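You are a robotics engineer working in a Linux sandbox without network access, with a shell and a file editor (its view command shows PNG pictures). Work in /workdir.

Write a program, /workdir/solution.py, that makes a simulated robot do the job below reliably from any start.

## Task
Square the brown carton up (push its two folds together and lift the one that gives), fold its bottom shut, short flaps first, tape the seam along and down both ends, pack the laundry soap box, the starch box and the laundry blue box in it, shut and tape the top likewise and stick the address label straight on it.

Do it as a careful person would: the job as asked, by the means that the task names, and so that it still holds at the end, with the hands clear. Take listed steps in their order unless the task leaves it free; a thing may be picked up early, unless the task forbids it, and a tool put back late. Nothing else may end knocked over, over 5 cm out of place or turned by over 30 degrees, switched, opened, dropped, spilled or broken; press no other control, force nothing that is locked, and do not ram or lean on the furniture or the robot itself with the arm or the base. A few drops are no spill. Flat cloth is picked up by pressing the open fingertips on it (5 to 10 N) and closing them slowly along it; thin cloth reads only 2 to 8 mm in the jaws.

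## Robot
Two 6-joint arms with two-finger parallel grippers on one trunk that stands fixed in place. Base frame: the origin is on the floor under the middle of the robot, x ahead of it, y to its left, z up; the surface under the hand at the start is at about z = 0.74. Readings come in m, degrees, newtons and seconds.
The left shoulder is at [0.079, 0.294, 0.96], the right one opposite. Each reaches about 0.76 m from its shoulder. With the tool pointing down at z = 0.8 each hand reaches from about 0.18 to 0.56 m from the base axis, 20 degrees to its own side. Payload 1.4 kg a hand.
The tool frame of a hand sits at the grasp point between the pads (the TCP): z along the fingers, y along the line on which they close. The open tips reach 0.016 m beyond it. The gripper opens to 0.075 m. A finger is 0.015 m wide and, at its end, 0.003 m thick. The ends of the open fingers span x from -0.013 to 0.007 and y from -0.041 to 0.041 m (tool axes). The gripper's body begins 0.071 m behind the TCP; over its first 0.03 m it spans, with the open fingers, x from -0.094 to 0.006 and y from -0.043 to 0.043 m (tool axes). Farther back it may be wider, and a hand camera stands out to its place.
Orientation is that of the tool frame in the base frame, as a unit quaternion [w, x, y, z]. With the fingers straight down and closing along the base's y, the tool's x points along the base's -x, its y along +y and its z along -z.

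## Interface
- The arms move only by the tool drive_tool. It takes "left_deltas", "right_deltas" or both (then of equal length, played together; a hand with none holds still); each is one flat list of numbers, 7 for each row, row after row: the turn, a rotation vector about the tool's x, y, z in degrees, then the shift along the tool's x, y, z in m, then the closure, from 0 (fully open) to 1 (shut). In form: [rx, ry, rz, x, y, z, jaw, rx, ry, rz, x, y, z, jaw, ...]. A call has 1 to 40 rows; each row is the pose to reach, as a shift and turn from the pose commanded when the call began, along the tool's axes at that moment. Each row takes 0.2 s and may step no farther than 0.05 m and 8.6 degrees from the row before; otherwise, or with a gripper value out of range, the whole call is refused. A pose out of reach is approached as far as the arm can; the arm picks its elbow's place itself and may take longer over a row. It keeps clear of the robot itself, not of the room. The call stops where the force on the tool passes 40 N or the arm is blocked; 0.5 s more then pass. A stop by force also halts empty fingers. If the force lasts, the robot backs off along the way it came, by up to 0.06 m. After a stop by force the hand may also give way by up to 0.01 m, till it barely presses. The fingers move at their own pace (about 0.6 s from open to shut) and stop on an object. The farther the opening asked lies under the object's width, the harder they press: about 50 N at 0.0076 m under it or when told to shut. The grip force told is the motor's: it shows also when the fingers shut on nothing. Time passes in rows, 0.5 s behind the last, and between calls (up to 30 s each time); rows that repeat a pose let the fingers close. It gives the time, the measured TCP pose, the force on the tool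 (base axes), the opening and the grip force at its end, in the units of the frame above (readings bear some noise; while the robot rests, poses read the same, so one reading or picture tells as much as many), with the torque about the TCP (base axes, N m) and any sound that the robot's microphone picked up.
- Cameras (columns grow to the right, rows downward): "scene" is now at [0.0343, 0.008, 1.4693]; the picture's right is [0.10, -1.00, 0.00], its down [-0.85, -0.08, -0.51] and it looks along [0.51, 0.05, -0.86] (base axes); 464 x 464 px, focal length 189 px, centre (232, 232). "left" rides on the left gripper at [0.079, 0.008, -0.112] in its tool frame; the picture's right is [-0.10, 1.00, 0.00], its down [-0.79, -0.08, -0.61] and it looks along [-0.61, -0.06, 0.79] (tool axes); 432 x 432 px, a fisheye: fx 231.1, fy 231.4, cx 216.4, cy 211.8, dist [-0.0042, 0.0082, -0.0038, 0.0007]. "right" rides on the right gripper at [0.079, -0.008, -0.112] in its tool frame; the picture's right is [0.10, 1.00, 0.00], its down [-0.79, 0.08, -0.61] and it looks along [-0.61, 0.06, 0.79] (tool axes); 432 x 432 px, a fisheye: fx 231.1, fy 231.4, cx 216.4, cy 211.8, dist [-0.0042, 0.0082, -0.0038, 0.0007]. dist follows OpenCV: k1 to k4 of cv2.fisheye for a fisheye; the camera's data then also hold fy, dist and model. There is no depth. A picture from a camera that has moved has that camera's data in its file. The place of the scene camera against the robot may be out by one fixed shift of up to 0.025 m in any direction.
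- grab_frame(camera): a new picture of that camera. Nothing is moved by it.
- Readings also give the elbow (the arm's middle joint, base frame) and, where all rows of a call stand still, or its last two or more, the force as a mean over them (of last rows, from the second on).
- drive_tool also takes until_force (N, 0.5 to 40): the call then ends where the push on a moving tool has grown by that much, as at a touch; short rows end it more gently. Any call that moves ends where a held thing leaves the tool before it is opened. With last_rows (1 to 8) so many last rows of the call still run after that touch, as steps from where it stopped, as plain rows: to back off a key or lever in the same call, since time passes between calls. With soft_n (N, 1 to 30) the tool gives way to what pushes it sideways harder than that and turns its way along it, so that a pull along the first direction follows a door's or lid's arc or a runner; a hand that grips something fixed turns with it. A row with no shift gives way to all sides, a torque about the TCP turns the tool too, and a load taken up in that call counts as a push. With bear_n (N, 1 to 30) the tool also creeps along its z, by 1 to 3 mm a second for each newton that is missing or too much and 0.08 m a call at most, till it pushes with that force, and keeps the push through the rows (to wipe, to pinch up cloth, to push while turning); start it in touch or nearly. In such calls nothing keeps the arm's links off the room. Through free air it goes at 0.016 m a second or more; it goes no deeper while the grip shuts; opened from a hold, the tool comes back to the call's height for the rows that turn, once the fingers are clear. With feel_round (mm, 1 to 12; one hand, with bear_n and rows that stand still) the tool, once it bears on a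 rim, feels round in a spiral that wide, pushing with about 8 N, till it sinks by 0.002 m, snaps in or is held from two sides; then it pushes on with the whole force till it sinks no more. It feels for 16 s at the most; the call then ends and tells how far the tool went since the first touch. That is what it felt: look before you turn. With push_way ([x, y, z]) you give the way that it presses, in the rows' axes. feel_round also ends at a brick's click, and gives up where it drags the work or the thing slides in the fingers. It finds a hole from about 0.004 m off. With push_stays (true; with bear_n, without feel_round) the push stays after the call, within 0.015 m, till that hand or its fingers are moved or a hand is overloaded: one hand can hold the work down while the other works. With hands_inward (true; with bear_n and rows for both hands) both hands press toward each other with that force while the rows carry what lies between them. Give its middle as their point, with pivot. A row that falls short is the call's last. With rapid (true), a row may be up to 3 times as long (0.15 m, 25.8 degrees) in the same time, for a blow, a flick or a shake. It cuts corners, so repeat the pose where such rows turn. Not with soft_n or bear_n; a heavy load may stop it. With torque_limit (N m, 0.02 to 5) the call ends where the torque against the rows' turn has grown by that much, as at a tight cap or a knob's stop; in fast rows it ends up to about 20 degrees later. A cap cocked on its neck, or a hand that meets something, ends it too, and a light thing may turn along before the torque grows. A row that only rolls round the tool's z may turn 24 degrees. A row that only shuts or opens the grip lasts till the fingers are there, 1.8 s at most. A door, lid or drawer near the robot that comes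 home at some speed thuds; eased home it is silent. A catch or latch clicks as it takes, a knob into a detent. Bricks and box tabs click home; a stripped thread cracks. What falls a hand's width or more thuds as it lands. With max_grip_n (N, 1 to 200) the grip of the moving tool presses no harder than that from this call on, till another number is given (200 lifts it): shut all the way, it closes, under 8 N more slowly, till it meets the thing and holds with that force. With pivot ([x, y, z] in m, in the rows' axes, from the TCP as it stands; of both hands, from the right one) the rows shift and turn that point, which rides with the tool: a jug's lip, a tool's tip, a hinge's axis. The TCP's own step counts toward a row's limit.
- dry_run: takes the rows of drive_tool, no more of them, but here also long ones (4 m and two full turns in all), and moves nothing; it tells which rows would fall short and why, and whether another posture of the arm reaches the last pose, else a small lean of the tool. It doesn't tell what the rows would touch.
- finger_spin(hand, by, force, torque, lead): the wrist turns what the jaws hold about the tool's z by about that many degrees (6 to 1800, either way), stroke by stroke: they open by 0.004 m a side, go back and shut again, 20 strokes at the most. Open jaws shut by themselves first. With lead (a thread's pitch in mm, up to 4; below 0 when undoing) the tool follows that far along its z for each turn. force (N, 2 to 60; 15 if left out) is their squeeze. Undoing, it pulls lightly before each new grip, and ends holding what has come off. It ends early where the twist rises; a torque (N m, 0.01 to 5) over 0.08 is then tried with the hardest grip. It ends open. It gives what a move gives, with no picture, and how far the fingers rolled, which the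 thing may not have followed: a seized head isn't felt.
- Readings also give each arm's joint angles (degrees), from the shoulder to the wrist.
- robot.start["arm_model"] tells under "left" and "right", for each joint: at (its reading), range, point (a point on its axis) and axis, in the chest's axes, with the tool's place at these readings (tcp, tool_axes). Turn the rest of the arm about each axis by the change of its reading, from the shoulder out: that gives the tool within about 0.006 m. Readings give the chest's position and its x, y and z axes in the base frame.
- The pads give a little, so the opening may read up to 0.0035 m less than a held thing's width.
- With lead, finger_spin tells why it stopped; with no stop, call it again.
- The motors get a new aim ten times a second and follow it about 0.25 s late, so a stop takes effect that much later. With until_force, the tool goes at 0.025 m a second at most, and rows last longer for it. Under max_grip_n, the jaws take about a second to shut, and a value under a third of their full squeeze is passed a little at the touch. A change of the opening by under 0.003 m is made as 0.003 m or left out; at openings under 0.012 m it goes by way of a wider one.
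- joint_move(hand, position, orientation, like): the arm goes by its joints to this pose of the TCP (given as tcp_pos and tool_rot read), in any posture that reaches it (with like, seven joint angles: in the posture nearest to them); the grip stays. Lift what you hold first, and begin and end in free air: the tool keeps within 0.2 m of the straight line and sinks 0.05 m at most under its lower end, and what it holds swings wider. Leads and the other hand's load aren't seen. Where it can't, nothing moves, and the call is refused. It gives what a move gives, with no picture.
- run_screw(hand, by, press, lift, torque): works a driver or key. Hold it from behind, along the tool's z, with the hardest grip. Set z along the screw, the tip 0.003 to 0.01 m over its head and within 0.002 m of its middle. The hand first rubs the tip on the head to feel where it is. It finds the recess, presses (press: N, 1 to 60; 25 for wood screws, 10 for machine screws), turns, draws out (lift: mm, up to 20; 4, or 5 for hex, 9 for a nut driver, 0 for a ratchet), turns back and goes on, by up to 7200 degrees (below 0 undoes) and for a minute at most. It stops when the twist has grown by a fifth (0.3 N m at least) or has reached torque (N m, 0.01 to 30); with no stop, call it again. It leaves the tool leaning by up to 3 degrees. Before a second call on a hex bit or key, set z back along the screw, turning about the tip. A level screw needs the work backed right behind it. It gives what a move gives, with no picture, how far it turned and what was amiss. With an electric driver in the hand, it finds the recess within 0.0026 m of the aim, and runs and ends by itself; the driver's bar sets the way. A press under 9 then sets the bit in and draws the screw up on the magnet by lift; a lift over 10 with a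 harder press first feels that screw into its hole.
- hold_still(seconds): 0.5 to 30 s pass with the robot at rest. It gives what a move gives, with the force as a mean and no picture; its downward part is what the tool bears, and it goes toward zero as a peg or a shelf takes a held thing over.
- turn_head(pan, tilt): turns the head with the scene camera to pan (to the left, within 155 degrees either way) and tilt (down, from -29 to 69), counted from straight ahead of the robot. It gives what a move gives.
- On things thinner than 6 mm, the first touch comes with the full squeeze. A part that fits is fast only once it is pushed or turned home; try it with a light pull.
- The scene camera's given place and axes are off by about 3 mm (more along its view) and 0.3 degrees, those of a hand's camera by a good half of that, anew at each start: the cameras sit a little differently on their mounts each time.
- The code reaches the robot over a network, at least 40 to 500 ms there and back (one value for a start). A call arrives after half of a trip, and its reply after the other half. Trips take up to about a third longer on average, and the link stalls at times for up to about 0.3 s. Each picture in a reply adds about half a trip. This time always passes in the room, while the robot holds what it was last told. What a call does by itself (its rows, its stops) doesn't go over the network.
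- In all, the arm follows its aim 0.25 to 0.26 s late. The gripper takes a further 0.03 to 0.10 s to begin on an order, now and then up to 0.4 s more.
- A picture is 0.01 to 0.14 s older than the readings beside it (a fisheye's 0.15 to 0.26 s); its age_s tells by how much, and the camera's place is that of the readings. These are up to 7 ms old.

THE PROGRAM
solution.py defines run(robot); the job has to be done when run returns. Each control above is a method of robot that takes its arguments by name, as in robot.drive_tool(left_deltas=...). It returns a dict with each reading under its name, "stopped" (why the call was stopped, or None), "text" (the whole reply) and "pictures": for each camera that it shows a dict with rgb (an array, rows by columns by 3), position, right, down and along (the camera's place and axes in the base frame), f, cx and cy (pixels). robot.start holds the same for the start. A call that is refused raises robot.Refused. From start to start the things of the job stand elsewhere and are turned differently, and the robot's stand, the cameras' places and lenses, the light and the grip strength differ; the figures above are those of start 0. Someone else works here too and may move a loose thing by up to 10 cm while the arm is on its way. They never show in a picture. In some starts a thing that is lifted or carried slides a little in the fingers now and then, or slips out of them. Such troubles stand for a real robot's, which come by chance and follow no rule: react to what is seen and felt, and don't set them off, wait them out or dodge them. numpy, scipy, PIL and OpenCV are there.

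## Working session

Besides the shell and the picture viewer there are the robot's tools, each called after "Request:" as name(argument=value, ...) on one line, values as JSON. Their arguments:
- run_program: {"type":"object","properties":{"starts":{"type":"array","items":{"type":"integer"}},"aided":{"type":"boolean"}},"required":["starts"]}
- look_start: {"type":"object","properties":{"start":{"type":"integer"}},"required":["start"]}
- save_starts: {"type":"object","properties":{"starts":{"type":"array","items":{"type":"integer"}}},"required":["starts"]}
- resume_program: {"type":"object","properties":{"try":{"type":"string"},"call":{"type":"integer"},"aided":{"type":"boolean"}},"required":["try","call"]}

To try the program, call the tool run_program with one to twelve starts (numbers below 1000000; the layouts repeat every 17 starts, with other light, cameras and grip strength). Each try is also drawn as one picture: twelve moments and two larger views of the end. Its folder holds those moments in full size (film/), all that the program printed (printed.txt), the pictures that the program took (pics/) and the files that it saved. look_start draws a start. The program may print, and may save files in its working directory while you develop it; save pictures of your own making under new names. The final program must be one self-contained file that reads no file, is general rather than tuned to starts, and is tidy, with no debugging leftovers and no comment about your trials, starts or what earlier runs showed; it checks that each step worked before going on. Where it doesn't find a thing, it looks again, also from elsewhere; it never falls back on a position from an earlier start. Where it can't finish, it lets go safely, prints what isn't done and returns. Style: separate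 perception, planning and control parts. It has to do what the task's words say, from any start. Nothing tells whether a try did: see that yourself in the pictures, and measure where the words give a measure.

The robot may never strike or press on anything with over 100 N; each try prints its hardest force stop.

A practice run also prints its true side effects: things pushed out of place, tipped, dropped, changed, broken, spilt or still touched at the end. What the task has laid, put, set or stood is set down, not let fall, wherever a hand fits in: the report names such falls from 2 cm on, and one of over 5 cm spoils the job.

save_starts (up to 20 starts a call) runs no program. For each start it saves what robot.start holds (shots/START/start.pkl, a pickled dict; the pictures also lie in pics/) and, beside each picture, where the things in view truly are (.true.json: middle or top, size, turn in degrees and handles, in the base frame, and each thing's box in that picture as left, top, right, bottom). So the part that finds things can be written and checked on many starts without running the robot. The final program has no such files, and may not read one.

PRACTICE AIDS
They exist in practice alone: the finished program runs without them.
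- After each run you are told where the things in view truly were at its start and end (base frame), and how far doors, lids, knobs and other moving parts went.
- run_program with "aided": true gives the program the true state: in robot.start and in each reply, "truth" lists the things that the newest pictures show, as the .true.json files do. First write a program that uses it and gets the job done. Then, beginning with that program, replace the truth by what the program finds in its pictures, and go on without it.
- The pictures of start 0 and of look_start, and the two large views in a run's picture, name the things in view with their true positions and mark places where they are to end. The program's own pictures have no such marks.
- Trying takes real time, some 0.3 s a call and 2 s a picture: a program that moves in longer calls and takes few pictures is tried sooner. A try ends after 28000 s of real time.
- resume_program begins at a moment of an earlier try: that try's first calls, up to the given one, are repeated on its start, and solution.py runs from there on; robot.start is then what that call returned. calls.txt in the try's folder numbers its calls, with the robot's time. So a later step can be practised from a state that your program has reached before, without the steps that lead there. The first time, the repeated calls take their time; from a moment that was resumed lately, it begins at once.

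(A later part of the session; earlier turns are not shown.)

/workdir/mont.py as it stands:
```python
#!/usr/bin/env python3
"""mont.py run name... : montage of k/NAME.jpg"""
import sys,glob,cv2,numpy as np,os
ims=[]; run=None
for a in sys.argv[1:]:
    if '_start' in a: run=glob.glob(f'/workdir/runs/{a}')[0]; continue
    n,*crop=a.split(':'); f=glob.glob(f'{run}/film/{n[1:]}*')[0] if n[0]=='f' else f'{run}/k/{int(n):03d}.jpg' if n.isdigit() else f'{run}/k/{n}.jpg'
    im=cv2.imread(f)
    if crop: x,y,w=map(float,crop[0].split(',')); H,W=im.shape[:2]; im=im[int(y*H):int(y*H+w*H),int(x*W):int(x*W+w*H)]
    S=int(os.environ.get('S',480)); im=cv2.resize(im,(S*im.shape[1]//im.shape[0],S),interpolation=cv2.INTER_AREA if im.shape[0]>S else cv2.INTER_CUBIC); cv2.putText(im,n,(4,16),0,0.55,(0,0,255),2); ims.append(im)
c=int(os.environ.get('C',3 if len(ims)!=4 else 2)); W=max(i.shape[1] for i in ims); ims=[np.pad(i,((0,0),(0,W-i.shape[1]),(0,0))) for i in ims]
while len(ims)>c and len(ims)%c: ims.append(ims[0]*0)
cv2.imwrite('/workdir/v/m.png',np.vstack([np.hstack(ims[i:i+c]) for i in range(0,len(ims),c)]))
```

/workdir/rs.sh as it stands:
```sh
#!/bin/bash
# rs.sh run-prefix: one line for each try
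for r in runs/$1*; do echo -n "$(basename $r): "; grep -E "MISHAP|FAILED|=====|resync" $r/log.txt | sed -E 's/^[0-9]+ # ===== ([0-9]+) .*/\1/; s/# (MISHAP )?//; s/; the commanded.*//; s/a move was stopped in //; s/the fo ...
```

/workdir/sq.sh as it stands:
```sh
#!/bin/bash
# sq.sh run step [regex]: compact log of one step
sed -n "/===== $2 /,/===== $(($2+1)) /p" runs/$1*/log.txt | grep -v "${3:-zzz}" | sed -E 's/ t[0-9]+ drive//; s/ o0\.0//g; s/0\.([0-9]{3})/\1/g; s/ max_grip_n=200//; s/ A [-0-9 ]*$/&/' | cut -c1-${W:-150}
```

Request:
run_program(starts=[16,19,28,23,17,18,20,24], aided=true)

```text
start 16: the program ran to its end; ended at 581 s after 320 calls; force stops 0; side effects: order gun is still touched; picture: runs/093_start16/film.png
truly, at the start (base frame, m): brown carton middle [0.504, -0.197, 0.742], turned -83.0 degrees; laundry soap box middle [0.443, 0.046, 0.755], turned 3.0 degrees; brown carton inside top [0.462, -0.202, 0.813], turned -83.0 degrees; starch box middle [0.579, -0.018, 0.758], turned 142.0 degrees; laundry blue box middle [0.678, 0.075, 0.757], turned 169.0 degrees; address label middle [0.7, -0.056, 0.815], turned -102.0 degrees; brown carton left bottom flap middle [0.421, -0.177, 0.748], turned to 0.0 degrees (shut 90.0, open 0.0); brown carton front bottom flap middle [0.421, -0.208, 0.742], turned to 0.0 degrees (shut 90.0, open 0.0); brown carton left wall middle [0.5, -0.167, 0.748], turned to 2.0 degrees (shut 90.0, open 0.0); brown carton back bottom flap middle [0.438, -0.346, 0.751], turned to 0.0 degrees (shut 90.0, open 0.0); brown carton back wall middle [0.522, -0.336, 0.751], turned to 178.0 degrees (shut 90.0, open 0.0); brown carton left top flap middle [0.58, -0.157, 0.748], turned to 0.0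 degrees (shut 90.0, open 0.0); brown carton front top flap middle [0.587, -0.187, 0.742], turned to 0.0 degrees (shut 90.0, open 0.0)
truly, at the end (base frame, m): laundry soap box middle [0.443, 0.049, 0.755], turned 0.0 degrees; starch box middle [0.579, -0.018, 0.758], turned 142.0 degrees; laundry blue box middle [0.678, 0.075, 0.757], turned 169.0 degrees; address label middle [0.7, -0.056, 0.815], turned -102.0 degrees; blue tape gun middle [0.406, -0.064, 0.976], turned -69.0 degrees; label feeder middle [0.725, -0.062, 0.777], turned -102.0 degrees
truly, parts that move: brown carton left bottom flap turns from 90 (shut) to 0 (open) degrees: 0 at the start, 0 to 145.3 on the way, 89.9 at the end; brown carton front bottom flap turns from 90 (shut) to 0 (open) degrees: 0 at the start, -1.5 to 90.4 on the way, 90.3 at the end; brown carton left wall turns from 90 (shut) to 0 (open) degrees: 2 at the start, 2 to 135 on the way, 88.2 at the end; brown carton back bottom flap turns from 90 (shut) to 0 (open) degrees: 0 at the start, -19.1 to 90.4 on the way, 90 at the end; brown carton back wall turns from 90 (shut) to 0 (open) degrees: 178 at the start, 45 to 178 on the way, 91.8 at the end; brown carton left top flap turns from 90 (shut) to 0 (open) degrees: 0 at the start, 0 to 0.5 on the way, 0.5 at the end; brown carton front top flap turns from 90 (shut) to 0 (open) degrees: 0 at the start, -1.9 to 1.4 on the way, 0.5 at the end; brown carton back top flap turns from 90 (shut) to 0 (open) degrees: 0 at the start, 0 to 3.3 on the way, 1.2 at the end
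Mishap: the carton has slid away under the first long flap
Mishap: no hand can press on the carton
Mishap: a move was stopped in row 27 (left hand): the arm was blocked (hand on something outside); the commanded pose is now the measured one
Mishap: the tape has not been cut
Mishap: the right hand finds no clear way
Mishap: the right hand finds no clear way
FAILED 7 tape the bottom the right hand finds no clear way

start 19: the program ran to its end; ended at 1264 s after 619 calls; force stops 0; side effects: none; picture: runs/093_start19/film.png
truly, at the start (base frame, m): laundry soap box middle [0.445, 0.152, 0.755], turned 131.0 degrees; brown carton inside top [0.41, -0.292, 0.813], turned -93.0 degrees; starch box middle [0.403, -0.06, 0.758], turned -54.0 degrees; laundry blue box middle [0.668, 0.045, 0.757], turned 52.0 degrees; address label middle [0.546, -0.097, 0.815], turned -78.0 degrees; brown carton front bottom flap middle [0.368, -0.29, 0.742], turned to 0.0 degrees (shut 90.0, open 0.0); brown carton left bottom flap middle [0.374, -0.26, 0.748], turned to 0.0 degrees (shut 90.0, open 0.0); brown carton back bottom flap middle [0.362, -0.429, 0.751], turned to 0.0 degrees (shut 90.0, open 0.0); brown carton left wall middle [0.454, -0.263, 0.748], turned to 2.0 degrees (shut 90.0, open 0.0); brown carton back wall middle [0.445, -0.433, 0.751], turned to 178.0 degrees (shut 90.0, open 0.0); brown carton left top flap middle [0.533, -0.267, 0.748], turned to 0.0 degrees (shut 90.0, open 0.0); brown carton front top flap middle [0.536, -0.298, 0.742], turned to 0.0 degrees (shut 90.0, open 0.0); brown carton back top flap middle [0.529, -0.437, 0.751], turned to 0.0 degrees (shut 90.0, open 0.0); label feeder middle [0.571, -0.091, 0.777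], turned -78.0 degrees
truly, at the end (base frame, m): starch box middle [0.451, -0.306, 0.025], turned 105.0 degrees; address label middle [0.546, -0.097, 0.815], turned -78.0 degrees; blue tape gun middle [0.392, -0.689, 0.769], turned 16.0 degrees
truly, parts that move: brown carton front bottom flap turns from 90 (shut) to 0 (open) degrees: 0 at the start, -1.5 to 90.4 on the way, 90 at the end; brown carton left bottom flap turns from 90 (shut) to 0 (open) degrees: 0 at the start, 0 to 143.2 on the way, 89.7 at the end; brown carton back bottom flap turns from 90 (shut) to 0 (open) degrees: 0 at the start, -18 to 90.4 on the way, 90 at the end; brown carton left wall turns from 90 (shut) to 0 (open) degrees: 2 at the start, 2 to 135 on the way, 87.2 at the end; brown carton back wall turns from 90 (shut) to 0 (open) degrees: 178 at the start, 45 to 178 on the way, 92.8 at the end; brown carton left top flap turns from 90 (shut) to 0 (open) degrees: 0 at the start, 0 to 131.1 on the way, 88.7 at the end; brown carton front top flap turns from 90 (shut) to 0 (open) degrees: 0 at the start, -4.3 to 90.3 on the way, 53 at the end; brown carton back top flap turns from 90 (shut) to 0 (open) degrees: 0 at the start, 0 to 90.3 on the way, 52.6 at the end
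Mishap: the carton is not where it should be
Mishap: the carton is not where it should be
Mishap: a move was stopped in row 31 (left hand): the arm was blocked (hand on something outside); the commanded pose is now the measured one
Mishap: the carton is not where it should be
Mishap: can't find the carton
FAILED 16 tape the top can't find the carton

start 28: the program ran to its end; ended at 943 s after 527 calls; force stops 0; side effects: none; picture: runs/093_start28/film.png
truly, at the start (base frame, m): laundry soap box middle [0.473, 0.226, 0.755], turned 20.0 degrees; brown carton inside top [0.497, -0.076, 0.813], turned -130.0 degrees; starch box middle [0.391, 0.1, 0.758], turned 167.0 degrees; laundry blue box middle [0.365, 0.196, 0.757], turned -122.0 degrees; address label middle [0.636, 0.173, 0.815], turned -95.0 degrees; brown carton back bottom flap middle [0.375, -0.156, 0.751], turned to 0.0 degrees (shut 90.0, open 0.0); brown carton right bottom flap middle [0.358, -0.181, 0.744], turned to -0.0 degrees (shut 90.0, open 0.0); brown carton back wall middle [0.439, -0.21, 0.751], turned to 178.0 degrees (shut 90.0, open 0.0); brown carton front bottom flap middle [0.465, -0.049, 0.742], turned to 0.0 degrees (shut 90.0, open 0.0); brown carton left bottom flap middle [0.487, -0.028, 0.748], turned to 0.0 degrees (shut 90.0, open 0.0); brown carton back top flap middle [0.503, -0.264, 0.751], turned to 0.0 degrees (shut 90.0, open 0.0); brown carton left wall middle [0.548, -0.08, 0.748], turned to 2.0 degrees (shut 90.0, open 0.0); brown carton left top flap middle [0.609, -0.131, 0.748], turned to 0.0 degrees (shut 90.0, open 0.0)
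truly, at the end (base frame, m): brown carton middle [0.411, -0.197, 0.79], turned 126.0 degrees; brown carton inside top [0.468, -0.155, 0.748], turned 126.0 degrees; address label middle [0.45, -0.167, 0.84], turned -143.0 degrees
truly, parts that move: brown carton back bottom flap turns from 90 (shut) to 0 (open) degrees: 0 at the start, -17.1 to 90.4 on the way, 90 at the end; brown carton right bottom flap turns from 90 (shut) to 0 (open) degrees: -0 at the start, -1.5 to 144.9 on the way, 89.7 at the end; brown carton back wall turns from 90 (shut) to 0 (open) degrees: 178 at the start, 45 to 178 on the way, 92.8 at the end; brown carton front bottom flap turns from 90 (shut) to 0 (open) degrees: 0 at the start, -1.5 to 90.4 on the way, 90 at the end; brown carton left bottom flap turns from 90 (shut) to 0 (open) degrees: 0 at the start, 0 to 140.6 on the way, 89.7 at the end; brown carton back top flap turns from 90 (shut) to 0 (open) degrees: 0 at the start, -17.3 to 90.4 on the way, 90.2 at the end; brown carton left wall turns from 90 (shut) to 0 (open) degrees: 2 at the start, 2 to 135 on the way, 87.2 at the end; brown carton left top flap turns from 90 (shut) to 0 (open) degrees: 0 at the start, 0 to 129.2 on the way, 89.9 at the end
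Mishap: a hand could not get to where it was to go
Mishap: the starch box is not where it should be
The label covers 102% of its size on the carton and is 0.0 degrees off straight.
done 20

start 23: the program ran to its end; ended at 313 s after 154 calls; force stops 5, the hardest at 43 N; side effects: order label feed is still touched; picture: runs/093_start23/film.png
truly, at the start (base frame, m): laundry soap box middle [0.31, -0.007, 0.755], turned -36.0 degrees; brown carton inside top [0.486, -0.144, 0.813], turned -125.0 degrees; starch box middle [0.46, 0.056, 0.758], turned -74.0 degrees; laundry blue box middle [0.33, 0.202, 0.757], turned 34.0 degrees; address label middle [0.566, 0.073, 0.815], turned -90.0 degrees; brown carton back bottom flap middle [0.372, -0.235, 0.751], turned to 0.0 degrees (shut 90.0, open 0.0); brown carton right bottom flap middle [0.358, -0.262, 0.744], turned to -0.0 degrees (shut 90.0, open 0.0); brown carton front bottom flap middle [0.452, -0.12, 0.742], turned to 0.0 degrees (shut 90.0, open 0.0); brown carton back wall middle [0.441, -0.283, 0.751], turned to 178.0 degrees (shut 90.0, open 0.0); brown carton left bottom flap middle [0.472, -0.098, 0.748], turned to 0.0 degrees (shut 90.0, open 0.0); label feeder middle [0.592, 0.073, 0.777], turned -90.0 degrees; brown carton left wall middle [0.538, -0.143, 0.748], turned to 2.0 degrees (shut 90.0, open 0.0); brown carton back top flap middle [0.51, -0.331, 0.751], turned to 0.0 degrees (shut 90.0, open 0.0); brown carton left top flap middle [0.603, -0.189, 0.748], turned to 0.0 degrees (shut 90.0, open 0.0)
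truly, at the end (base frame, m): laundry soap box middle [0.316, 0.086, 0.755], turned -2.0 degrees; brown carton inside top [0.5, -0.13, 0.813], turned -127.0 degrees; starch box middle [0.46, 0.056, 0.758], turned -74.0 degrees; laundry blue box middle [0.33, 0.202, 0.757], turned 34.0 degrees; address label middle [0.567, 0.073, 0.815], turned -90.0 degrees; brown carton right wall middle [0.43, -0.291, 0.744], turned to 2.0 degrees (shut 90.0, open 0.0); brown carton left wall middle [0.552, -0.132, 0.748], turned to 2.0 degrees (shut 90.0, open 0.0); label feeder middle [0.593, 0.073, 0.777], turned -90.0 degrees; brown carton right bottom flap middle [0.367, -0.242, 0.744], turned to -0.0 degrees (shut 90.0, open 0.0); brown carton left bottom flap middle [0.489, -0.083, 0.748], turned to 0.0 degrees (shut 90.0, open 0.0); brown carton back wall middle [0.449, -0.267, 0.751], turned to 178.0 degrees (shut 90.0, open 0.0); brown carton back bottom flap middle [0.382, -0.216, 0.751], turned to 0.0 degrees (shut 90.0, open 0.0); brown carton front bottom flap middle [0.467, -0.105, 0.742], turned to 0.0 degrees (shut 90.0, open 0.0); brown carton left top flap middle [0.616, -0.18, 0.748], turned to 0.0 degrees (shut 90.0, open 0.0); brown carton back top flap middle [0.515, -0.318, 0.751], turned to 0.0 degrees (shut 90.0, open 0.0); blue tape gun middle [0.313, -0.58, 0.769], turned 16.0 degrees
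truly, parts that move: brown carton back bottom flap turns from 90 (shut) to 0 (open) degrees: 0 at the start, 0 to 0 on the way, 0 at the end; brown carton right bottom flap turns from 90 (shut) to 0 (open) degrees: -0 at the start, -0 to -0 on the way, -0 at the end; brown carton front bottom flap turns from 90 (shut) to 0 (open) degrees: 0 at the start, 0 to 0 on the way, 0 at the end; brown carton back wall turns from 90 (shut) to 0 (open) degrees: 178 at the start, 178 to 178 on the way, 178 at the end; brown carton left bottom flap turns from 90 (shut) to 0 (open) degrees: 0 at the start, 0 to 0 on the way, 0 at the end; brown carton left wall turns from 90 (shut) to 0 (open) degrees: 2 at the start, 2 to 2 on the way, 2 at the end; brown carton back top flap turns from 90 (shut) to 0 (open) degrees: 0 at the start, 0 to 0 on the way, 0 at the end; brown carton left top flap turns from 90 (shut) to 0 (open) degrees: 0 at the start, 0 to 0 on the way, 0 at the end
Mishap: a move was stopped in row 2 (left hand): the force on the tool passed its limit at 42 N (the readings are from after the stop); the commanded pose is now the measured one
Mishap: a move was stopped in row 3 (left hand): the force on the tool passed its limit at 43 N (the readings are from after the stop); the commanded pose is now the measured one
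Mishap: a move was stopped in row 3 (left hand): the force on the tool passed its limit at 41 N (the readings are from after the stop); the commanded pose is now the measured one
Mishap: a move was stopped in row 3 (left hand): the force on the tool passed its limit at 41 N (the readings are from after the stop); the commanded pose is now the measured one
Mishap: a move was stopped in row 3 (left hand): the force on the tool passed its limit at 40 N (the readings are from after the stop); the commanded pose is now the measured one
FAILED 2 square the carton up a move was stopped in row 3 (left hand): the force on the tool passed its limit at 40 N (the readings are from after the stop); the commanded pose is now the measured one

start 17: the program ran to its end; ended at 959 s after 530 calls; force stops 0; side effects: none; picture: runs/093_start17/film.png
truly, at the start (base frame, m): brown carton middle [0.445, -0.089, 0.742], turned -88.0 degrees; laundry soap box middle [0.358, 0.17, 0.755], turned -145.0 degrees; brown carton inside top [0.403, -0.09, 0.813], turned -88.0 degrees; starch box middle [0.535, 0.088, 0.758], turned -168.0 degrees; laundry blue box middle [0.346, 0.267, 0.757], turned 44.0 degrees; address label middle [0.499, 0.216, 0.815], turned -71.0 degrees; brown carton front bottom flap middle [0.361, -0.092, 0.742], turned to 0.0 degrees (shut 90.0, open 0.0); brown carton left bottom flap middle [0.364, -0.061, 0.748], turned to 0.0 degrees (shut 90.0, open 0.0); brown carton back bottom flap middle [0.366, -0.231, 0.751], turned to 0.0 degrees (shut 90.0, open 0.0); label feeder middle [0.523, 0.225, 0.777], turned -71.0 degrees; brown carton left wall middle [0.444, -0.059, 0.748], turned to 2.0 degrees (shut 90.0, open 0.0);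 brown carton back wall middle [0.45, -0.228, 0.751], turned to 178.0 degrees (shut 90.0, open 0.0); brown carton left top flap middle [0.524, -0.056, 0.748], turned to 0.0 degrees (shut 90.0, open 0.0); brown carton front top flap middle [0.529, -0.086, 0.742], turned to 0.0 degrees (shut 90.0, open 0.0); brown carton back top flap middle [0.534, -0.225, 0.751], turned to 0.0 degrees (shut 90.0, open 0.0); blue tape gun middle [0.488, -0.453, 0.769], turned 5.0 degrees
truly, at the end (base frame, m): brown carton middle [0.48, -0.088, 0.79], turned -53.0 degrees; brown carton inside top [0.422, -0.131, 0.748], turned -53.0 degrees; address label middle [0.442, -0.121, 0.84], turned -145.0 degrees
truly, parts that move: brown carton front bottom flap turns from 90 (shut) to 0 (open) degrees: 0 at the start, -1.5 to 90.4 on the way, 90 at the end; brown carton left bottom flap turns from 90 (shut) to 0 (open) degrees: 0 at the start, 0 to 141.3 on the way, 89.7 at the end; brown carton back bottom flap turns from 90 (shut) to 0 (open) degrees: 0 at the start, -19.3 to 90.4 on the way, 90 at the end; brown carton left wall turns from 90 (shut) to 0 (open) degrees: 2 at the start, 2 to 135 on the way, 89.2 at the end; brown carton back wall turns from 90 (shut) to 0 (open) degrees: 178 at the start, 45 to 178 on the way, 90.8 at the end; brown carton left top flap turns from 90 (shut) to 0 (open) degrees: 0 at the start, 0 to 128.3 on the way, 90 at the end; brown carton front top flap turns from 90 (shut) to 0 (open) degrees: 0 at the start, -21 to 90.4 on the way, 90.3 at the end; brown carton back top flap turns from 90 (shut) to 0 (open) degrees: 0 at the start, 0 to 90.4 on the way, 90.1 at the end
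The label covers 110% of its size on the carton and is 1.4 degrees off straight.
done 20

start 18: the program ran to its end; ended at 336 s after 162 calls; force stops 4, the hardest at 48 N; side effects: order label feed is still touched; order label is still touched; picture: runs/093_start18/film.png
truly, at the start (base frame, m): laundry soap box middle [0.372, 0.26, 0.755], turned -2.0 degrees; brown carton inside top [0.504, -0.099, 0.813], turned -122.0 degrees; starch box middle [0.349, -0.026, 0.758], turned 8.0 degrees; laundry blue box middle [0.432, 0.166, 0.757], turned -160.0 degrees; address label middle [0.57, 0.127, 0.815], turned -57.0 degrees; brown carton back bottom flap middle [0.394, -0.195, 0.751], turned to 0.0 degrees (shut 90.0, open 0.0); brown carton right bottom flap middle [0.381, -0.223, 0.744], turned to -0.0 degrees (shut 90.0, open 0.0); brown carton front bottom flap middle [0.469, -0.077, 0.742], turned to 0.0 degrees (shut 90.0, open 0.0); brown carton back wall middle [0.465, -0.24, 0.751], turned to 178.0 degrees (shut 90.0, open 0.0); brown carton left bottom flap middle [0.488, -0.054, 0.748], turned to 0.0 degrees (shut 90.0, open 0.0); brown carton left wall middle [0.556, -0.096, 0.748], turned to 2.0 degrees (shut 90.0, open 0.0); brown carton back top flap middle [0.536, -0.285, 0.751], turned to 0.0 degrees (shut 90.0, open 0.0); label feeder middle [0.592, 0.142, 0.777], turned -57.0 degrees; brown carton left top flap middle [0.623, -0.139, 0.748], turned to 0.0 degrees (shut 90.0, open 0.0); blue tape gun middle [0.488, -0.453, 0.769], turned 5.0 degrees
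truly, at the end (base frame, m): laundry soap box middle [0.372, 0.26, 0.755], turned -2.0 degrees; brown carton inside top [0.526, -0.069, 0.813], turned -122.0 degrees; starch box middle [0.343, 0.091, 0.758], turned -81.0 degrees; laundry blue box middle [0.432, 0.166, 0.757], turned -160.0 degrees; address label middle [0.57, 0.127, 0.816], turned -57.0 degrees; brown carton right wall middle [0.472, -0.235, 0.747], turned to 4.3 degrees (shut 90.0, open 0.0); brown carton left wall middle [0.578, -0.065, 0.751], turned to 4.3 degrees (shut 90.0, open 0.0); brown carton right bottom flap middle [0.404, -0.193, 0.747], turned to -0.1 degrees (shut 90.0, open 0.0); brown carton left bottom flap middle [0.51, -0.023, 0.751], turned to -0.0 degrees (shut 90.0, open 0.0); label feeder middle [0.592, 0.141, 0.777], turned -57.0 degrees; brown carton back wall middle [0.488, -0.209, 0.756], turned to 175.7 degrees (shut 90.0, open 0.0); brown carton back bottom flap middle [0.417, -0.165, 0.756], turned to 0.0 degrees (shut 90.0, open 0.0); brown carton left top flap middle [0.645, -0.107, 0.751], turned to -0.0 degrees (shut 90.0, open 0.0); brown carton front bottom flap middle [0.49, -0.047, 0.742], turned to 0.3 degrees (shut 90.0, open 0.0); brown carton back top flap middle [0.559, -0.254, 0.756], turned to 0.0 degrees (shut 90.0, open 0.0); blue tape gun middle [0.347, -0.576, 0.769], turned 15.0 degrees
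truly, parts that move: brown carton back bottom flap turns from 90 (shut) to 0 (open) degrees: 0 at the start, 0 to 0 on the way, 0 at the end; brown carton right bottom flap turns from 90 (shut) to 0 (open) degrees: -0 at the start, -0.1 to -0 on the way, -0.1 at the end; brown carton front bottom flap turns from 90 (shut) to 0 (open) degrees: 0 at the start, 0 to 0.3 on the way, 0.3 at the end; brown carton back wall turns from 90 (shut) to 0 (open) degrees: 178 at the start, 172.4 to 178 on the way, 175.7 at the end; brown carton left bottom flap turns from 90 (shut) to 0 (open) degrees: 0 at the start, 0 to 0 on the way, -0 at the end; brown carton left wall turns from 90 (shut) to 0 (open) degrees: 2 at the start, 2 to 7.6 on the way, 4.3 at the end; brown carton back top flap turns from 90 (shut) to 0 (open) degrees: 0 at the start, 0 to 0 on the way, 0 at the end; brown carton left top flap turns from 90 (shut) to 0 (open) degrees: 0 at the start, 0 to 0 on the way, -0 at the end
Mishap: the carton doesn't open
Mishap: a move was stopped in row 3 (left hand): the force on the tool passed its limit at 44 N (the readings are from after the stop); the commanded pose is now the measured one
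Mishap: a move was stopped in row 3 (left hand): the force on the tool passed its limit at 48 N (the readings are from after the stop); the commanded pose is now the measured one
Mishap: a move was stopped in row 3 (left hand): the force on the tool passed its limit at 43 N (the readings are from after the stop); the commanded pose is now the measured one
Mishap: a move was stopped in row 3 (left hand): the force on the tool passed its limit at 46 N (the readings are from after the stop); the commanded pose is now the measured one
FAILED 2 square the carton up a move was stopped in row 3 (left hand): the force on the tool passed its limit at 46 N (the readings are from after the stop); the commanded pose is now the measured one

start 20: the program ran to its end; ended at 1083 s after 521 calls; force stops 0; side effects: none; picture: runs/093_start20/film.png
truly, at the start (base frame, m): brown carton middle [0.382, -0.169, 0.742], turned -62.0 degrees; laundry soap box middle [0.408, 0.114, 0.755], turned -2.0 degrees; brown carton inside top [0.345, -0.189, 0.813], turned -62.0 degrees; starch box middle [0.368, 0.264, 0.758], turned 86.0 degrees; laundry blue box middle [0.298, 0.144, 0.757], turned -147.0 degrees; address label middle [0.58, 0.116, 0.815], turned -66.0 degrees; brown carton left bottom flap middle [0.297, -0.181, 0.748], turned to 0.0 degrees (shut 90.0, open 0.0); brown carton left wall middle [0.367, -0.143, 0.748], turned to 2.0 degrees (shut 90.0, open 0.0); brown carton front bottom flap middle [0.308, -0.209, 0.742], turned to 0.0 degrees (shut 90.0, open 0.0); brown carton left top flap middle [0.438, -0.105, 0.748], turned to 0.0 degrees (shut 90.0, open 0.0); brown carton front top flap middle [0.456, -0.13, 0.742], turned to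 0.0 degrees (shut 90.0, open 0.0); brown carton back bottom flap middle [0.374, -0.332, 0.751], turned to 0.0 degrees (shut 90.0, open 0.0); brown carton back wall middle [0.448, -0.293, 0.751], turned to 178.0 degrees (shut 90.0, open 0.0); brown carton back top flap middle [0.522, -0.253, 0.751], turned to 0.0 degrees (shut 90.0, open 0.0); label feeder middle [0.603, 0.127, 0.777], turned -66.0 degrees; blue tape gun middle [0.438, -0.503, 0.769], turned 5.0 degrees
truly, at the end (base frame, m): brown carton middle [0.483, -0.105, 0.79], turned -54.0 degrees; brown carton inside top [0.425, -0.147, 0.748], turned -54.0 degrees; address label middle [0.443, -0.133, 0.84], turned -144.0 degrees; blue tape gun middle [0.434, -0.501, 0.769], turned 7.0 degrees
truly, parts that move: brown carton left bottom flap turns from 90 (shut) to 0 (open) degrees: 0 at the start, 0 to 139.5 on the way, 89.7 at the end; brown carton left wall turns from 90 (shut) to 0 (open) degrees: 2 at the start, 2 to 135 on the way, 88.6 at the end; brown carton front bottom flap turns from 90 (shut) to 0 (open) degrees: 0 at the start, -1.5 to 90.4 on the way, 90 at the end; brown carton left top flap turns from 90 (shut) to 0 (open) degrees: 0 at the start, 0 to 124.9 on the way, 89.9 at the end; brown carton front top flap turns from 90 (shut) to 0 (open) degrees: 0 at the start, -18.8 to 90.3 on the way, 90.3 at the end; brown carton back bottom flap turns from 90 (shut) to 0 (open) degrees: 0 at the start, -16.8 to 90.4 on the way, 90 at the end; brown carton back wall turns from 90 (shut) to 0 (open) degrees: 178 at the start, 45 to 178 on the way, 91.4 at the end; brown carton back top flap turns from 90 (shut) to 0 (open) degrees: 0 at the start, 0 to 90.4 on the way, 90 at the end
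The label covers 105% of its size on the carton and is 0.0 degrees off straight.
done 20

start 24: the program ran to its end; ended at 1116 s after 643 calls; force stops 0; side effects: none; picture: runs/093_start24/film.png
truly, at the start (base frame, m): brown carton middle [0.397, -0.125, 0.742], turned -75.0 degrees; laundry soap box middle [0.339, 0.067, 0.755], turned 33.0 degrees; brown carton inside top [0.357, -0.136, 0.813], turned -75.0 degrees; starch box middle [0.447, 0.081, 0.758], turned 113.0 degrees; laundry blue box middle [0.377, 0.215, 0.757], turned -156.0 degrees; address label middle [0.559, 0.081, 0.815], turned -119.0 degrees; brown carton back bottom flap middle [0.352, -0.282, 0.751], turned to 0.0 degrees (shut 90.0, open 0.0); brown carton back wall middle [0.433, -0.26, 0.751], turned to 178.0 degrees (shut 90.0, open 0.0); brown carton front bottom flap middle [0.316, -0.147, 0.742], turned to 0.0 degrees (shut 90.0, open 0.0); brown carton left bottom flap middle [0.312, -0.117, 0.748], turned to 0.0 degrees (shut 90.0, open 0.0); brown carton left wall middle [0.389, -0.096, 0.748], turned to 2.0 degrees (shut 90.0, open 0.0); brown carton back top flap middle [0.514, -0.239, 0.751], turned to 0.0 degrees (shut 90.0, open 0.0); brown carton front top flap middle [0.478, -0.103, 0.742], turned to 0.0 degrees (shut 90.0, open 0.0); brown carton left top flap middle [0.467, -0.075, 0.748], turned to 0.0 degrees (shut 90.0, open 0.0); blue tape gun middle [0.438, -0.503, 0.769], turned 5.0 degrees; label feeder middle [0.581, 0.068, 0.777], turned -119.0 degrees
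truly, at the end (base frame, m): brown carton middle [0.465, -0.127, 0.79], turned -53.0 degrees; brown carton inside top [0.407, -0.17, 0.748], turned -53.0 degrees; address label middle [0.425, -0.157, 0.84], turned -143.0 degrees; blue tape gun middle [0.44, -0.511, 0.769], turned 6.0 degrees; brown carton back wall middle [0.354, -0.218, 0.79], turned to 92.7 degrees (shut 90.0, open 0.0); brown carton back top flap middle [0.382, -0.196, 0.838], turned to 90.1 degrees (shut 90.0, open 0.0)
truly, parts that move: brown carton back bottom flap turns from 90 (shut) to 0 (open) degrees: 0 at the start, -29.8 to 90.4 on the way, 90 at the end; brown carton back wall turns from 90 (shut) to 0 (open) degrees: 178 at the start, 45 to 178 on the way, 92.7 at the end; brown carton front bottom flap turns from 90 (shut) to 0 (open) degrees: 0 at the start, -1.5 to 90.4 on the way, 90 at the end; brown carton left bottom flap turns from 90 (shut) to 0 (open) degrees: 0 at the start, 0 to 138.6 on the way, 89.7 at the end; brown carton left wall turns from 90 (shut) to 0 (open) degrees: 2 at the start, 2 to 135 on the way, 87.3 at the end; brown carton back top flap turns from 90 (shut) to 0 (open) degrees: 0 at the start, -0.5 to 90.4 on the way, 90.1 at the end; brown carton front top flap turns from 90 (shut) to 0 (open) degrees: 0 at the start, -21.4 to 90.4 on the way, 90.3 at the end; brown carton left top flap turns from 90 (shut) to 0 (open) degrees: 0 at the start, 0 to 130.2 on the way, 90 at the end
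Mishap: the tape has not been cut
Mishap: the hand has not got hold of the flap
The label covers 105% of its size on the carton and is 0.0 degrees off straight.
done 20
```

```bash
cd /workdir; W=600 ./rs.sh 093 | sed -E 's/[0-9]+ resync (left|right) \[[^]]*\]\|//g'; W=150 ./sq.sh 093_start23 2 | head -42; S=440 C=3 ./mont.py 093_start23 end_scene:0.3,0.35,0.35 end_left 093_start18 end_scene:0.3,0.35,0.35
```

```text
093_start16: 0|1|2|3|4|5|6|99 the carton has slid away under the first long flap|7|183 no hand can press on the carton|209 row 27 (left hand): the arm was blocked (hand on something outside)|312 the tape has not been cut|316 the right hand finds no clear way|317 the right hand finds no clear way|317 FAILED Failed('the right hand finds no clear way') |

093_start17: 0|1|2|3|4|5|6|7|8|9|10|11|12|13|14|15|16|17|18|19|20|530 ===== end real 1951|

093_start18: 0|1|2|87 the carton doesn't open|107 row 3 (left hand):  44 N |125 row 3 (left hand):  48 N |143 row 3 (left hand):  43 N |159 row 3 (left hand):  46 N |159 FAILED Failed('row 3 (left hand):  46 N |

093_start19: 0|1|2|3|4|5|6|7|8|9|10|11|12|13|14|15|16|432 the carton is not where it should be|463 the carton is not where it should be|498 row 31 (left hand): the arm was blocked (hand on something outside)|531 resync right [

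093_start20: 0|1|2|3|4|5|6|7|8|9|10|11|12|13|14|15|16|17|18|19|20|521 ===== end real 2130|

093_start23: 0|1|2|82 row 2 (left hand):  42 N |99 row 3 (left hand):  43 N |115 row 3 (left hand):  41 N |133 row 3 (left hand):  41 N |151 row 3 (left hand):  40 N |151 FAILED Failed('row 3 (left hand):  40 N |

093_start24: 0|1|2|3|4|5|6|7|191 the tape has not been cut|213 the hand has not got hold of the flap|8|9|10|11|12|13|14|15|16|17|18|19|20|643 ===== end real 2314|

093_start28: 0|1|2|3|4|5|6|7|193 a hand could not get to where it was to go|8|9|10|11|282 the starch box is not where it should be|12|13|14|15|16|17|18|19|20|527 ===== end real 1911|

41 # ===== 2 square the carton up real 108
41 # plan_squaring left c22.3 fore=45 turn=30 lean=22 high_lean=35 right c0.0 fore=15 turn=-15 lean=38 high_lean=35 (7s)
42 L8 L[558 -050 805 F -3 1 1] 
43 look left carton 96/0.88 [17 7 -0] feeder 131/0.87 [11 9 1] starch 13/0.92 [12 6 -0] A 2 0 0 0 0 0 0 0 0
44 R14 R[336 -374 815 F -1 0 2] sq2 B0,0,0,0 T0,0,0,? @520 -168 742 y-125 t0
45 look right carton 101/0.85 [20 10 -0] A 2 0 0 0 0 0 0 0 0
46 L4 R4 L[559 -045 773 F -0 -1 1] R[340 -372 777 F -0 0 2] 
47 look left carton 73/0.86 feeder 63/0.77 [11 9 1] starch 19/0.92 [12 6 -0] A 2 0 0 0 0 0 0 0 0
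48 look right carton 109/0.86 A 2 0 0 0 0 0 0 0 0
49 L2 R2 L[558 -047 765 F -3 0 1] R[339 -371 765 F -0 -0 2] 
50 L2 L[561 -051 769 F -3 2 1] 
51 L2 L[560 -048 765 F -2 2 1] 
52 L12 until_force=8 L[560 -048 760 F -1 1 3]  !! stopped in row 9 (left hand): the force on the tool changed by as much as was asked; the commanded p
53 R11 until_force=8 R[339 -370 759 F -1 -1 -1]  !! stopped in row 8 (right hand): the force on the tool changed by as much as was asked; the commande
54 L2 R2 L[559 -049 765 F 0 0 -2] R[341 -373 764 F 0 0 -1] 
55 L2 R2 L[555 -056 765 F 1 -2 -0] R[343 -367 767 F 0 -1 -3] 
56 L2 L[554 -054 763 F 3 -2 -2] 
57 L2 L[555 -055 765 F 0 0 -0] 
58 L5 R5 L[547 -069 766 F 0 -0 2] R[351 -352 768 F -0 -1 1] 
58 # push (2, 4, 002) [-13.   5.   2.] [10.  2. -2.]
59 L7 R7 L[519 -101 768 F -2 2 4] R[356 -332 790 F 1 -0 -1] 
59 # push (5, 15.0, 002) [-58.   5.  -3.] [ 31.  18. -10.]
60 L11 R11 L[556 -059 766 F -3 2 1] R[352 -355 772 F -1 1 1] 
60 # push (2, 0, 006) [1. 6. 3.] [8. 6. 0.]
61 L3 R3 L[559 -052 773 F 3 -3 -3] R[343 -369 777 F 1 1 -2] 
62 L2 R2 L[561 -049 773 F 1 0 -2] R[340 -372 778 F -0 1 -2] 
63 look left carton 85/0.87 feeder 64/0.79 [11 9 1] starch 16/0.92 [12 6 -0] A 2 0 0 0 0 0 0 0 0
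64 look right carton 109/0.83 A 2 0 0 0 0 0 0 0 0
65 L2 R2 L[572 -045 771 F 0 1 1] R[341 -363 768 F -0 0 1] 
66 L2 R2 L[571 -046 768 F -6 3 3] R[342 -363 765 F -1 -0 1] 
67 L13 until_force=8 L[571 -046 768 F -4 1 1]  !! stopped in row 5 (left hand): the force on the tool changed by as much as was asked; the commanded p
68 R11 until_force=8 R[341 -362 759 F 0 -1 -1]  !! stopped in row 9 (right hand): the force on the tool changed by as much as was asked; the commanded
69 L2 R2 L[572 -045 769 F 0 -1 -2] R[343 -365 765 F 1 -1 -2] 
70 L2 R2 L[566 -051 768 F 3 -2 -2] R[345 -359 765 F -1 -1 0] 
71 L2 L[566 -052 769 F -1 2 -1] 
72 R2 R[346 -359 764 F 0 0 2] 
73 L5 R5 L[556 -064 767 F 0 -0 1] R[355 -344 768 F 0 -1 0] 
73 # push (2, 4, 0.0) [-13.   5.  -1.] [11.  1. -1.]
74 L7 R7 L[519 -101 768 F 3 -0 4] R[363 -323 791 F 0 0 -2] 
74 # push (5, 17.25, 0.0) [-68.   5.  -9.] [36. 19. -7.]
75 L12 R12 L[565 -055 769 F -3 2 1] R[354 -349 769 F -1 1 1] 
75 # push (2, 0, 004) [0. 7. 0.] [7. 2. 1.]
```

View /workdir/v/m.png

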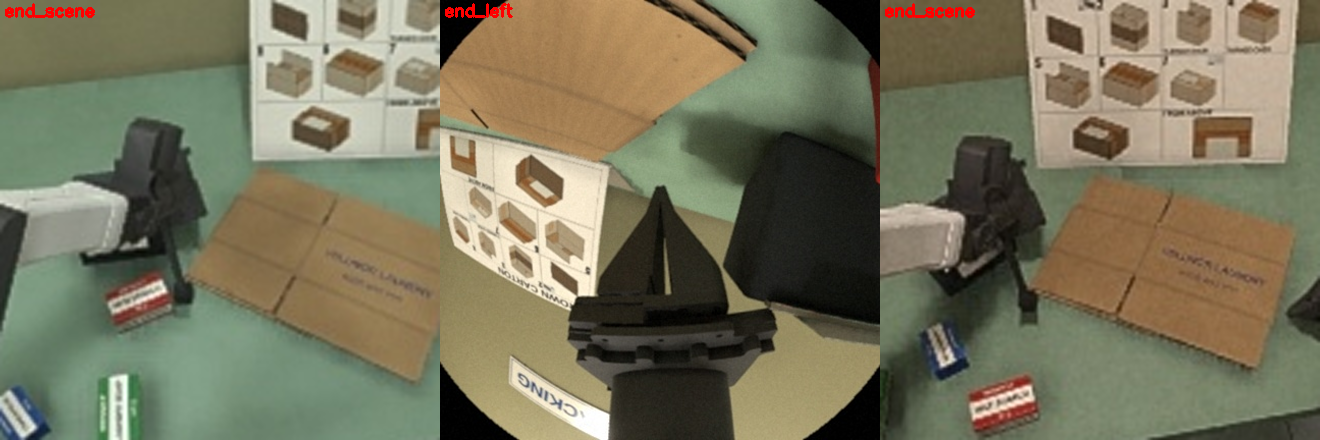

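```bash
cd /workdir && for f in runs/089* runs/091* runs/093*; do echo "$(basename $f) $(grep -m1 plan_squaring $f/log.txt | sed -E 's/.*plan_squaring //; s/high_lean=[0-9]+//g; s/\([0-9]+s\)//') $(grep '# push (2, 4' $f/log.txt | head -3 | sed -E 's/.*\) \[/[/; s/ +/ /g' | tr '\n' ';')"; done | tr -d '.' ; grep -h 'pressed at' runs/093*/log.txt | sed 's/.*# pressed at//' | tr '\n' ';'; echo; W=150 ./sq.sh 093_start16 6 | sed -n 18,32p
```

```text
089_start12 left c00 fore=15 turn=15 lean=38  right c14 fore=45 turn=-15 lean=38   [ 1 1 -1] [7 2 1];
089_start13 left c16 fore=15 turn=0 lean=30  right c07 fore=30 turn=0 lean=38   [ 1 -0 -0] [7 6 1];
089_start14 left c35 fore=0 turn=-15 lean=30  right c14 fore=45 turn=-15 lean=38   [ 3 3 -0] [ 8 1 -0];
089_start15 left c18 fore=45 turn=15 lean=38  right c00 fore=15 turn=-15 lean=38   [-0 -1 -1] [5 5 1];
091_start15 left c18 fore=45 turn=15 lean=38  right c00 fore=15 turn=-15 lean=38   [-1 -1 -2] [6 4 2];
091_start16 left c08 fore=30 turn=0 lean=38  right c36 fore=30 turn=-30 lean=30   [ 1 0 -3] [8 2 1];
091_start4 left c07 fore=30 turn=0 lean=38  right c00 fore=15 turn=-15 lean=38   [ 1 1 -1] [5 4 0];
091_start5 left c10 fore=15 turn=0 lean=30  right c07 fore=30 turn=-15 lean=38   [-1 5 1] [8 5 0];
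093_start16 left c08 fore=30 turn=0 lean=38  right c35 fore=30 turn=-30 lean=30   [ 1 -0 -2] [ 8 2 -0];
093_start17 left c00 fore=15 turn=0 lean=38  right c00 fore=15 turn=0 lean=38   [4 1 0] [3 4 1];
093_start18 left c181 fore=30 turn=30 lean=22  right c00 fore=15 turn=0 lean=38   [-1 8 2] [6 2 0];[-1 3 -1] [ 7 -2 -1];[-4 7 3] [ 7 5 -0];
093_start19 left c07 fore=30 turn=15 lean=38  right c24 fore=45 turn=-15 lean=30   [-2 3 -0] [ 7 -1 -0];
093_start20 left c01 fore=15 turn=0 lean=38  right c07 fore=30 turn=-15 lean=38   [1 1 0] [ 9 -1 -1];
093_start23 left c223 fore=45 turn=30 lean=22  right c00 fore=15 turn=-15 lean=38   [-13 5 2] [10 2 -2];[-13 5 -1] [11 1 -1];
093_start24 left c37 fore=15 turn=0 lean=30  right c00 fore=15 turn=-15 lean=38   [ 1 2 -0] [ 6 -0 0];
093_start28 left c26 fore=45 turn=0 lean=30  right c00 fore=15 turn=0 lean=38   [-3 1 -0] [7 3 0];
 [-23.  57.  13.] 52; [-24.  61.  16.] 50; [-26.  57.  12.] 52; [-22.  59.  24.] 48; [-23.  59.  12.] 52; [-20.  61.  17.] 50; [-23.  63.  11.] 52; [-24.  58.  22.] 48; [-24.  62.  16.] 50; [-22.  60.  21.] 48; [-23.  61.  11.] 52; [-23.  60.  16.] 50;
87 R3 R[509 -216 972 F -4 -1 -1] 
88 look right carton 163/0.80 [15 3 1] A 87 85 69 88 0 0 0 0 0
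89 R3 R[513 -218 955 F -0 0 2] 
90 R5 R[505 -219 937 F -3 1 16] B88,74,89,-2
91 L8 R8 L[458 -127 919 F -2 2 2 o13.2] R[505 -219 931 F 2 0 16] B88,80,89,-2 T0,2,0,0 @413 -235 859 y-61 t90
91 # pressed at [-23.  57.  13.] 52
92 L5 L[424 -092 916 F 2 -3 -3 o13.2] B89,84,90,-1 T0,0,0,0 @398 -220 859 y-61 t90
93 R3 R[491 -208 922 F -4 2 27] B89,85,90,-1 @398 -219 859 y-61 t90
94 L13 L[355 -124 992 F -2 2 -2 o40.8] B90,90,90,-1 T0,2,0,0 @395 -210 859 y-59 t90
95 look left carton 98/0.82 [13 2 1] A 87 84 90 89 0 0 0 0 0
96 L3 L[341 -113 984 F 2 -2 0 o40.8] 
97 L4 L[358 -139 971 F -1 2 -1 o40.8] 
98 L2 L[356 -140 969 F 0 0 1 o40.8] 
99 L1 L[358 -140 969 F -3 4 -0 o2.4] 
99 # MISHAP the carton has slid away under the first long flap
```

```bash
cd /workdir && W=130 ./sq.sh 093_start16 6 | sed -n '33,$p' | grep -v 'look.*gun' | cut -c1-130; W=150 ./sq.sh 093_start16 7 | grep -v '^[0-9]* look' | grep -v '# roll' | cut -c1-120 | head -64
```

```text
100 t209 hold_ seconds=1 
101 L1 L[358 -139 969 F 0 0 0 o17.6] 
102 L5 until_force=20 L[334 -100 997 F 0 -2 0 o17.6] T0,2,0,-1
103 L21 L[117 516 997 F 1 1 1 o17.6] 
104 R7 until_force=20 R[492 -199 990 F -4 -1 -2] B85,53,89,-1 T0,1,0,0 @397 -223 859 y-61 t90
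105 R18 R[111 -510 998 F -1 2 -1] 
106 look scene carton 77/0.84 [14 4 1] A 87 84 90 89 0 0 0 0 0
106 # plan_view right c0.1 azimuth=180 elevation=60 distance=0.34 roll=45 aside=-22 (0s)
107 R25 R[336 -159 1.007 F 1 2 1] 
108 look right carton 158/0.85 [16 1 1] A 87 84 90 89 0 0 0 0 0
108 look right carton 178/0.85 [17 1 1] A 87 77 52 86 0 0 0 0 0
109 R27 R[108 -511 998 F -1 0 1] 
109 # plan_long_flaps left c3.3 skew=78 last=64 left c2.2 skew=60 last=74 right c3.5 lean=15 inset=045 turn=0 right c1.0 along=025
110 L24 L[421 -076 947 F -0 0 1 o38.4] 
111 look left carton 108/0.77 [12 -1 1] A 87 77 52 86 0 0 0 0 0
112 L2 L[425 -086 944 F -2 2 1 o38.4] 
113 L4 L[450 -114 944 F -1 2 1 o38.4] 
114 L2 L[449 -114 940 F -0 1 0 o38.4] 
115 L1 L[450 -114 940 F -1 2 1 o2.4] 
116 L5 L[444 -117 928 F -1 1 4 o2.4] B87,65,89,-1
117 R15 R[501 -210 970 F 0 1 1] 
118 look right carton 175/0.79 [15 3 1] A 87 85 65 90 0 0 0 0 0
119 R2 R[499 -204 956 F 5 0 0] 
120 R2 R[501 -203 959 F 1 -0 -1] 
121 R5 R[491 -206 943 F -2 0 16] B87,68,89,-1
122 L7 R7 L[444 -113 917 F -0 -1 0 o10.4] R[488 -208 934 F -1 0 6] B88,79,89,-1 @397 -221 859 y-62 t90
122 # pressed at [-24.  61.  16.] 50
123 L5 L[414 -077 930 F 1 -2 -2 o10.4] sq88 B89,80,89,-1 @394 -217 859 y-62 t90
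124 R4 R[486 -205 920 F -0 0 20] B90,90,90,-1 T0,3,0,0 @396 -216 859 y-62 t90
125 L12 L[342 -112 992 F -1 0 2 o40.4] T0,3,0,-2 @397 -216 859 y-62 t90
126 look left carton 85/0.83 [14 2 1] A 87 84 90 88 0 0 0 0 0
127 L2 L[347 -116 983 F -2 2 -1 o40.4] 
128 L2 L[348 -118 986 F -1 1 0 o40.4] 
129 L4 L[362 -144 971 F -2 3 -0 o40.4] 
130 L2 L[362 -144 969 F -2 3 -1 o40.4] 
131 L1 L[362 -144 969 F 0 0 2 o2.4] 
132 L28 L[401 -126 951 F 5 -2 1 o2.4] B90,90,90,44 T0,3,0,-1
133 R9 R[511 -193 1.002 F -4 -2 -2] B88,53,88,44 T0,2,0,0 @396 -217 859 y-62 t90
134 L5 L[408 -140 951 F -0 1 0 o2.4] T0,0,0,0 @417 -230 859 y-53 t90
135 L1 L[408 -140 949 F 2 -2 -0 o20.4] B87,53,88,38
136 L4 L[397 -094 966 F 2 -3 -0 o20.4] B87,53,88,34 @411 -220 859 y-57 t90
137 look left carton 99/0.89 [16 3 1] A 87 83 53 88 33 0 0 0 0
137 # ===== 7 tape the bottom real 515
137 # ===== 7 tape the bottom real 515
138 R25 R[388 -673 838 F -1 1 1 o50.0] 
140 R3 R[397 -663 792 F 1 -1 2 o50.0] 
142 R2 R[401 -659 788 F 0 -2 0 o50.0] 
143 R2 R[402 -663 789 F -0 1 1 o50.0] 
144 R3 R[405 -659 761 F -1 -1 1 o50.0] 
145 R1 R[405 -658 759 F -2 4 1 o21.6] 
146 R6 R[407 -660 817 F 0 -1 -5 o21.6] 
147 # plan_pincer left c1.3 tilt=59 along=-055 (0s)
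148 L10 L[436 -128 993 F -4 4 -1 o75.2] 
150 L2 L[432 -130 979 F 2 -2 0 o75.2] 
151 L24 L[435 -123 901 F -1 0 24 o28.4] B90,90,90,90 @417 -212 859 y-58 t90
153 R34 R[562 -288 1.072 F 4 -0 -3 o21.6] T0,2,0,0
155 R3 R[557 -278 1.067 F 4 -1 -3 o21.6] 
157 R2 R[555 -272 1.065 F 3 -0 -3 o21.6] 
159 R5 R[548 -263 1.063 F 4 -4 -2 o21.6]  !! heard: rip
161 R4 R[546 -262 1.063 F 5 -5 -5 o21.6] @416 -212 859 y-58 t90
163 R3 R[545 -261 1.074 F 2 -7 -7 o21.6] @414 -210 861 y-58 t90 !! heard: rip
165 R4 R[547 -260 1.094 F -1 -3 -6 o21.6] @415 -211 860 y-58 t90 !! heard: rip
167 R5 R[550 -261 1.107 F -1 -2 -4 o21.6] @416 -212 859 y-58 t90
169 R4 R[545 -257 1.120 F -1 0 -6 o21.6] 
171 R2 R[541 -251 1.125 F 2 -1 -4 o21.6] 
173 R4 R[531 -238 1.121 F 4 -0 -4 o21.6] 
175 R5 R[528 -235 1.117 F 1 -1 3 o21.6]  !! heard: rip
177 R6 R[517 -216 1.114 F 2 -1 5 o21.6] 
179 R6 R[497 -189 1.111 F 2 -2 7 o21.6]  !! heard: rip
181 R6 R[477 -160 1.110 F 0 -2 6 o21.6]  !! heard: rip
183 L13 L[419 -096 954 F 1 -2 -0 o28.4] 
183 # MISHAP no hand can press on the carton
184 t351 hold_ seconds=1 
185 L21 L[114 509 996 F -0 -2 -2 o28.4] 
186 R33 R[407 -661 822 F 1 -0 -3 o21.6] @416 -213 859 y-58 t90 !! heard: snap
187 R5 R[409 -657 768 F -0 2 -4 o21.6] 
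188 R19 until_force=8 R[409 -656 759 F -1 -1 1 o21.6]  !! stopped in row 12 (right hand): the force on the tool changed 
189 R1 R[409 -657 759 F -1 -1 -0 o41.6] 
190 R4 R[390 -667 820 F 0 0 -2 o41.6] 
191 R13 R[114 -514 989 F 1 -2 1 o41.6] 
192 # plan_view right c0.1 azimuth=180 elevation=60 distance=0.34 roll=45 aside=-22 (0s)
193 R25 R[349 -146 1.013 F -3 -2 1] T0,1,0,0
195 R25 R[107 -515 993 F -0 2 -1] 
196 R13 R[397 -664 825 F 0 -1 -0 o50.0] 
198 R3 R[402 -661 795 F -1 2 2 o50.0] 
200 R2 R[405 -660 789 F 0 -1 1 o50.0] 
201 R3 R[412 -659 759 F -3 5 1 o50.0] 
202 R1 R[411 -659 758 F 1 -2 2 o21.6] 
203 R6 R[410 -660 817 F 0 0 -5 o21.6] 
204 # plan_pincer left c1.5 tilt=66 along=-055 (0s)
205 L22 L[445 -118 965 F -2 3 -0 o75.2] 
207 L3 L[442 -141 962 F -1 -0 1 o75.2] 
208 L2 L[444 -142 959 F -2 3 1 o75.2] 
209 L27 L[450 -150 916 F -1 1 3 o27.2]  !! stopped in row 27 (left hand): the arm was blocked (hand on something outside
209 # MISHAP a move was stopped in row 27 (left hand): the arm was blocked (hand on something outside); the commanded po
210 t416 hold_ seconds=1 
211 L6 until_force=20 L[447 -147 966 F 0 -0 -1 o27.2] 
211 # resync left [-0.  -1.6  1.9 -5.6 -0.   0.1]
212 t420 joint hand=left position=[4469, -1469, 9655] like=[47.026059480846456, 3619625230600207, 0.0, 91.4133985260532,
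213 L23 L[117 523 996 F 1 2 0 o27.2] 
214 R2 R[419 -653 820 F 0 0 -5 o21.6] 
215 R5 R[419 -653 771 F 1 -1 -4 o21.6] 
216 R2 R[416 -653 767 F -3 3 -2 o21.6] 
217 R19 until_force=8 R[415 -654 758 F 0 2 1 o21.6]  !! stopped in row 12 (right hand): the force on the tool changed by
218 R1 R[414 -654 758 F 0 0 0 o41.6] 
219 R4 R[397 -663 817 F 0 -0 -2 o41.6] 
220 R13 R[112 -511 990 F 2 -2 1 o41.6] 
```

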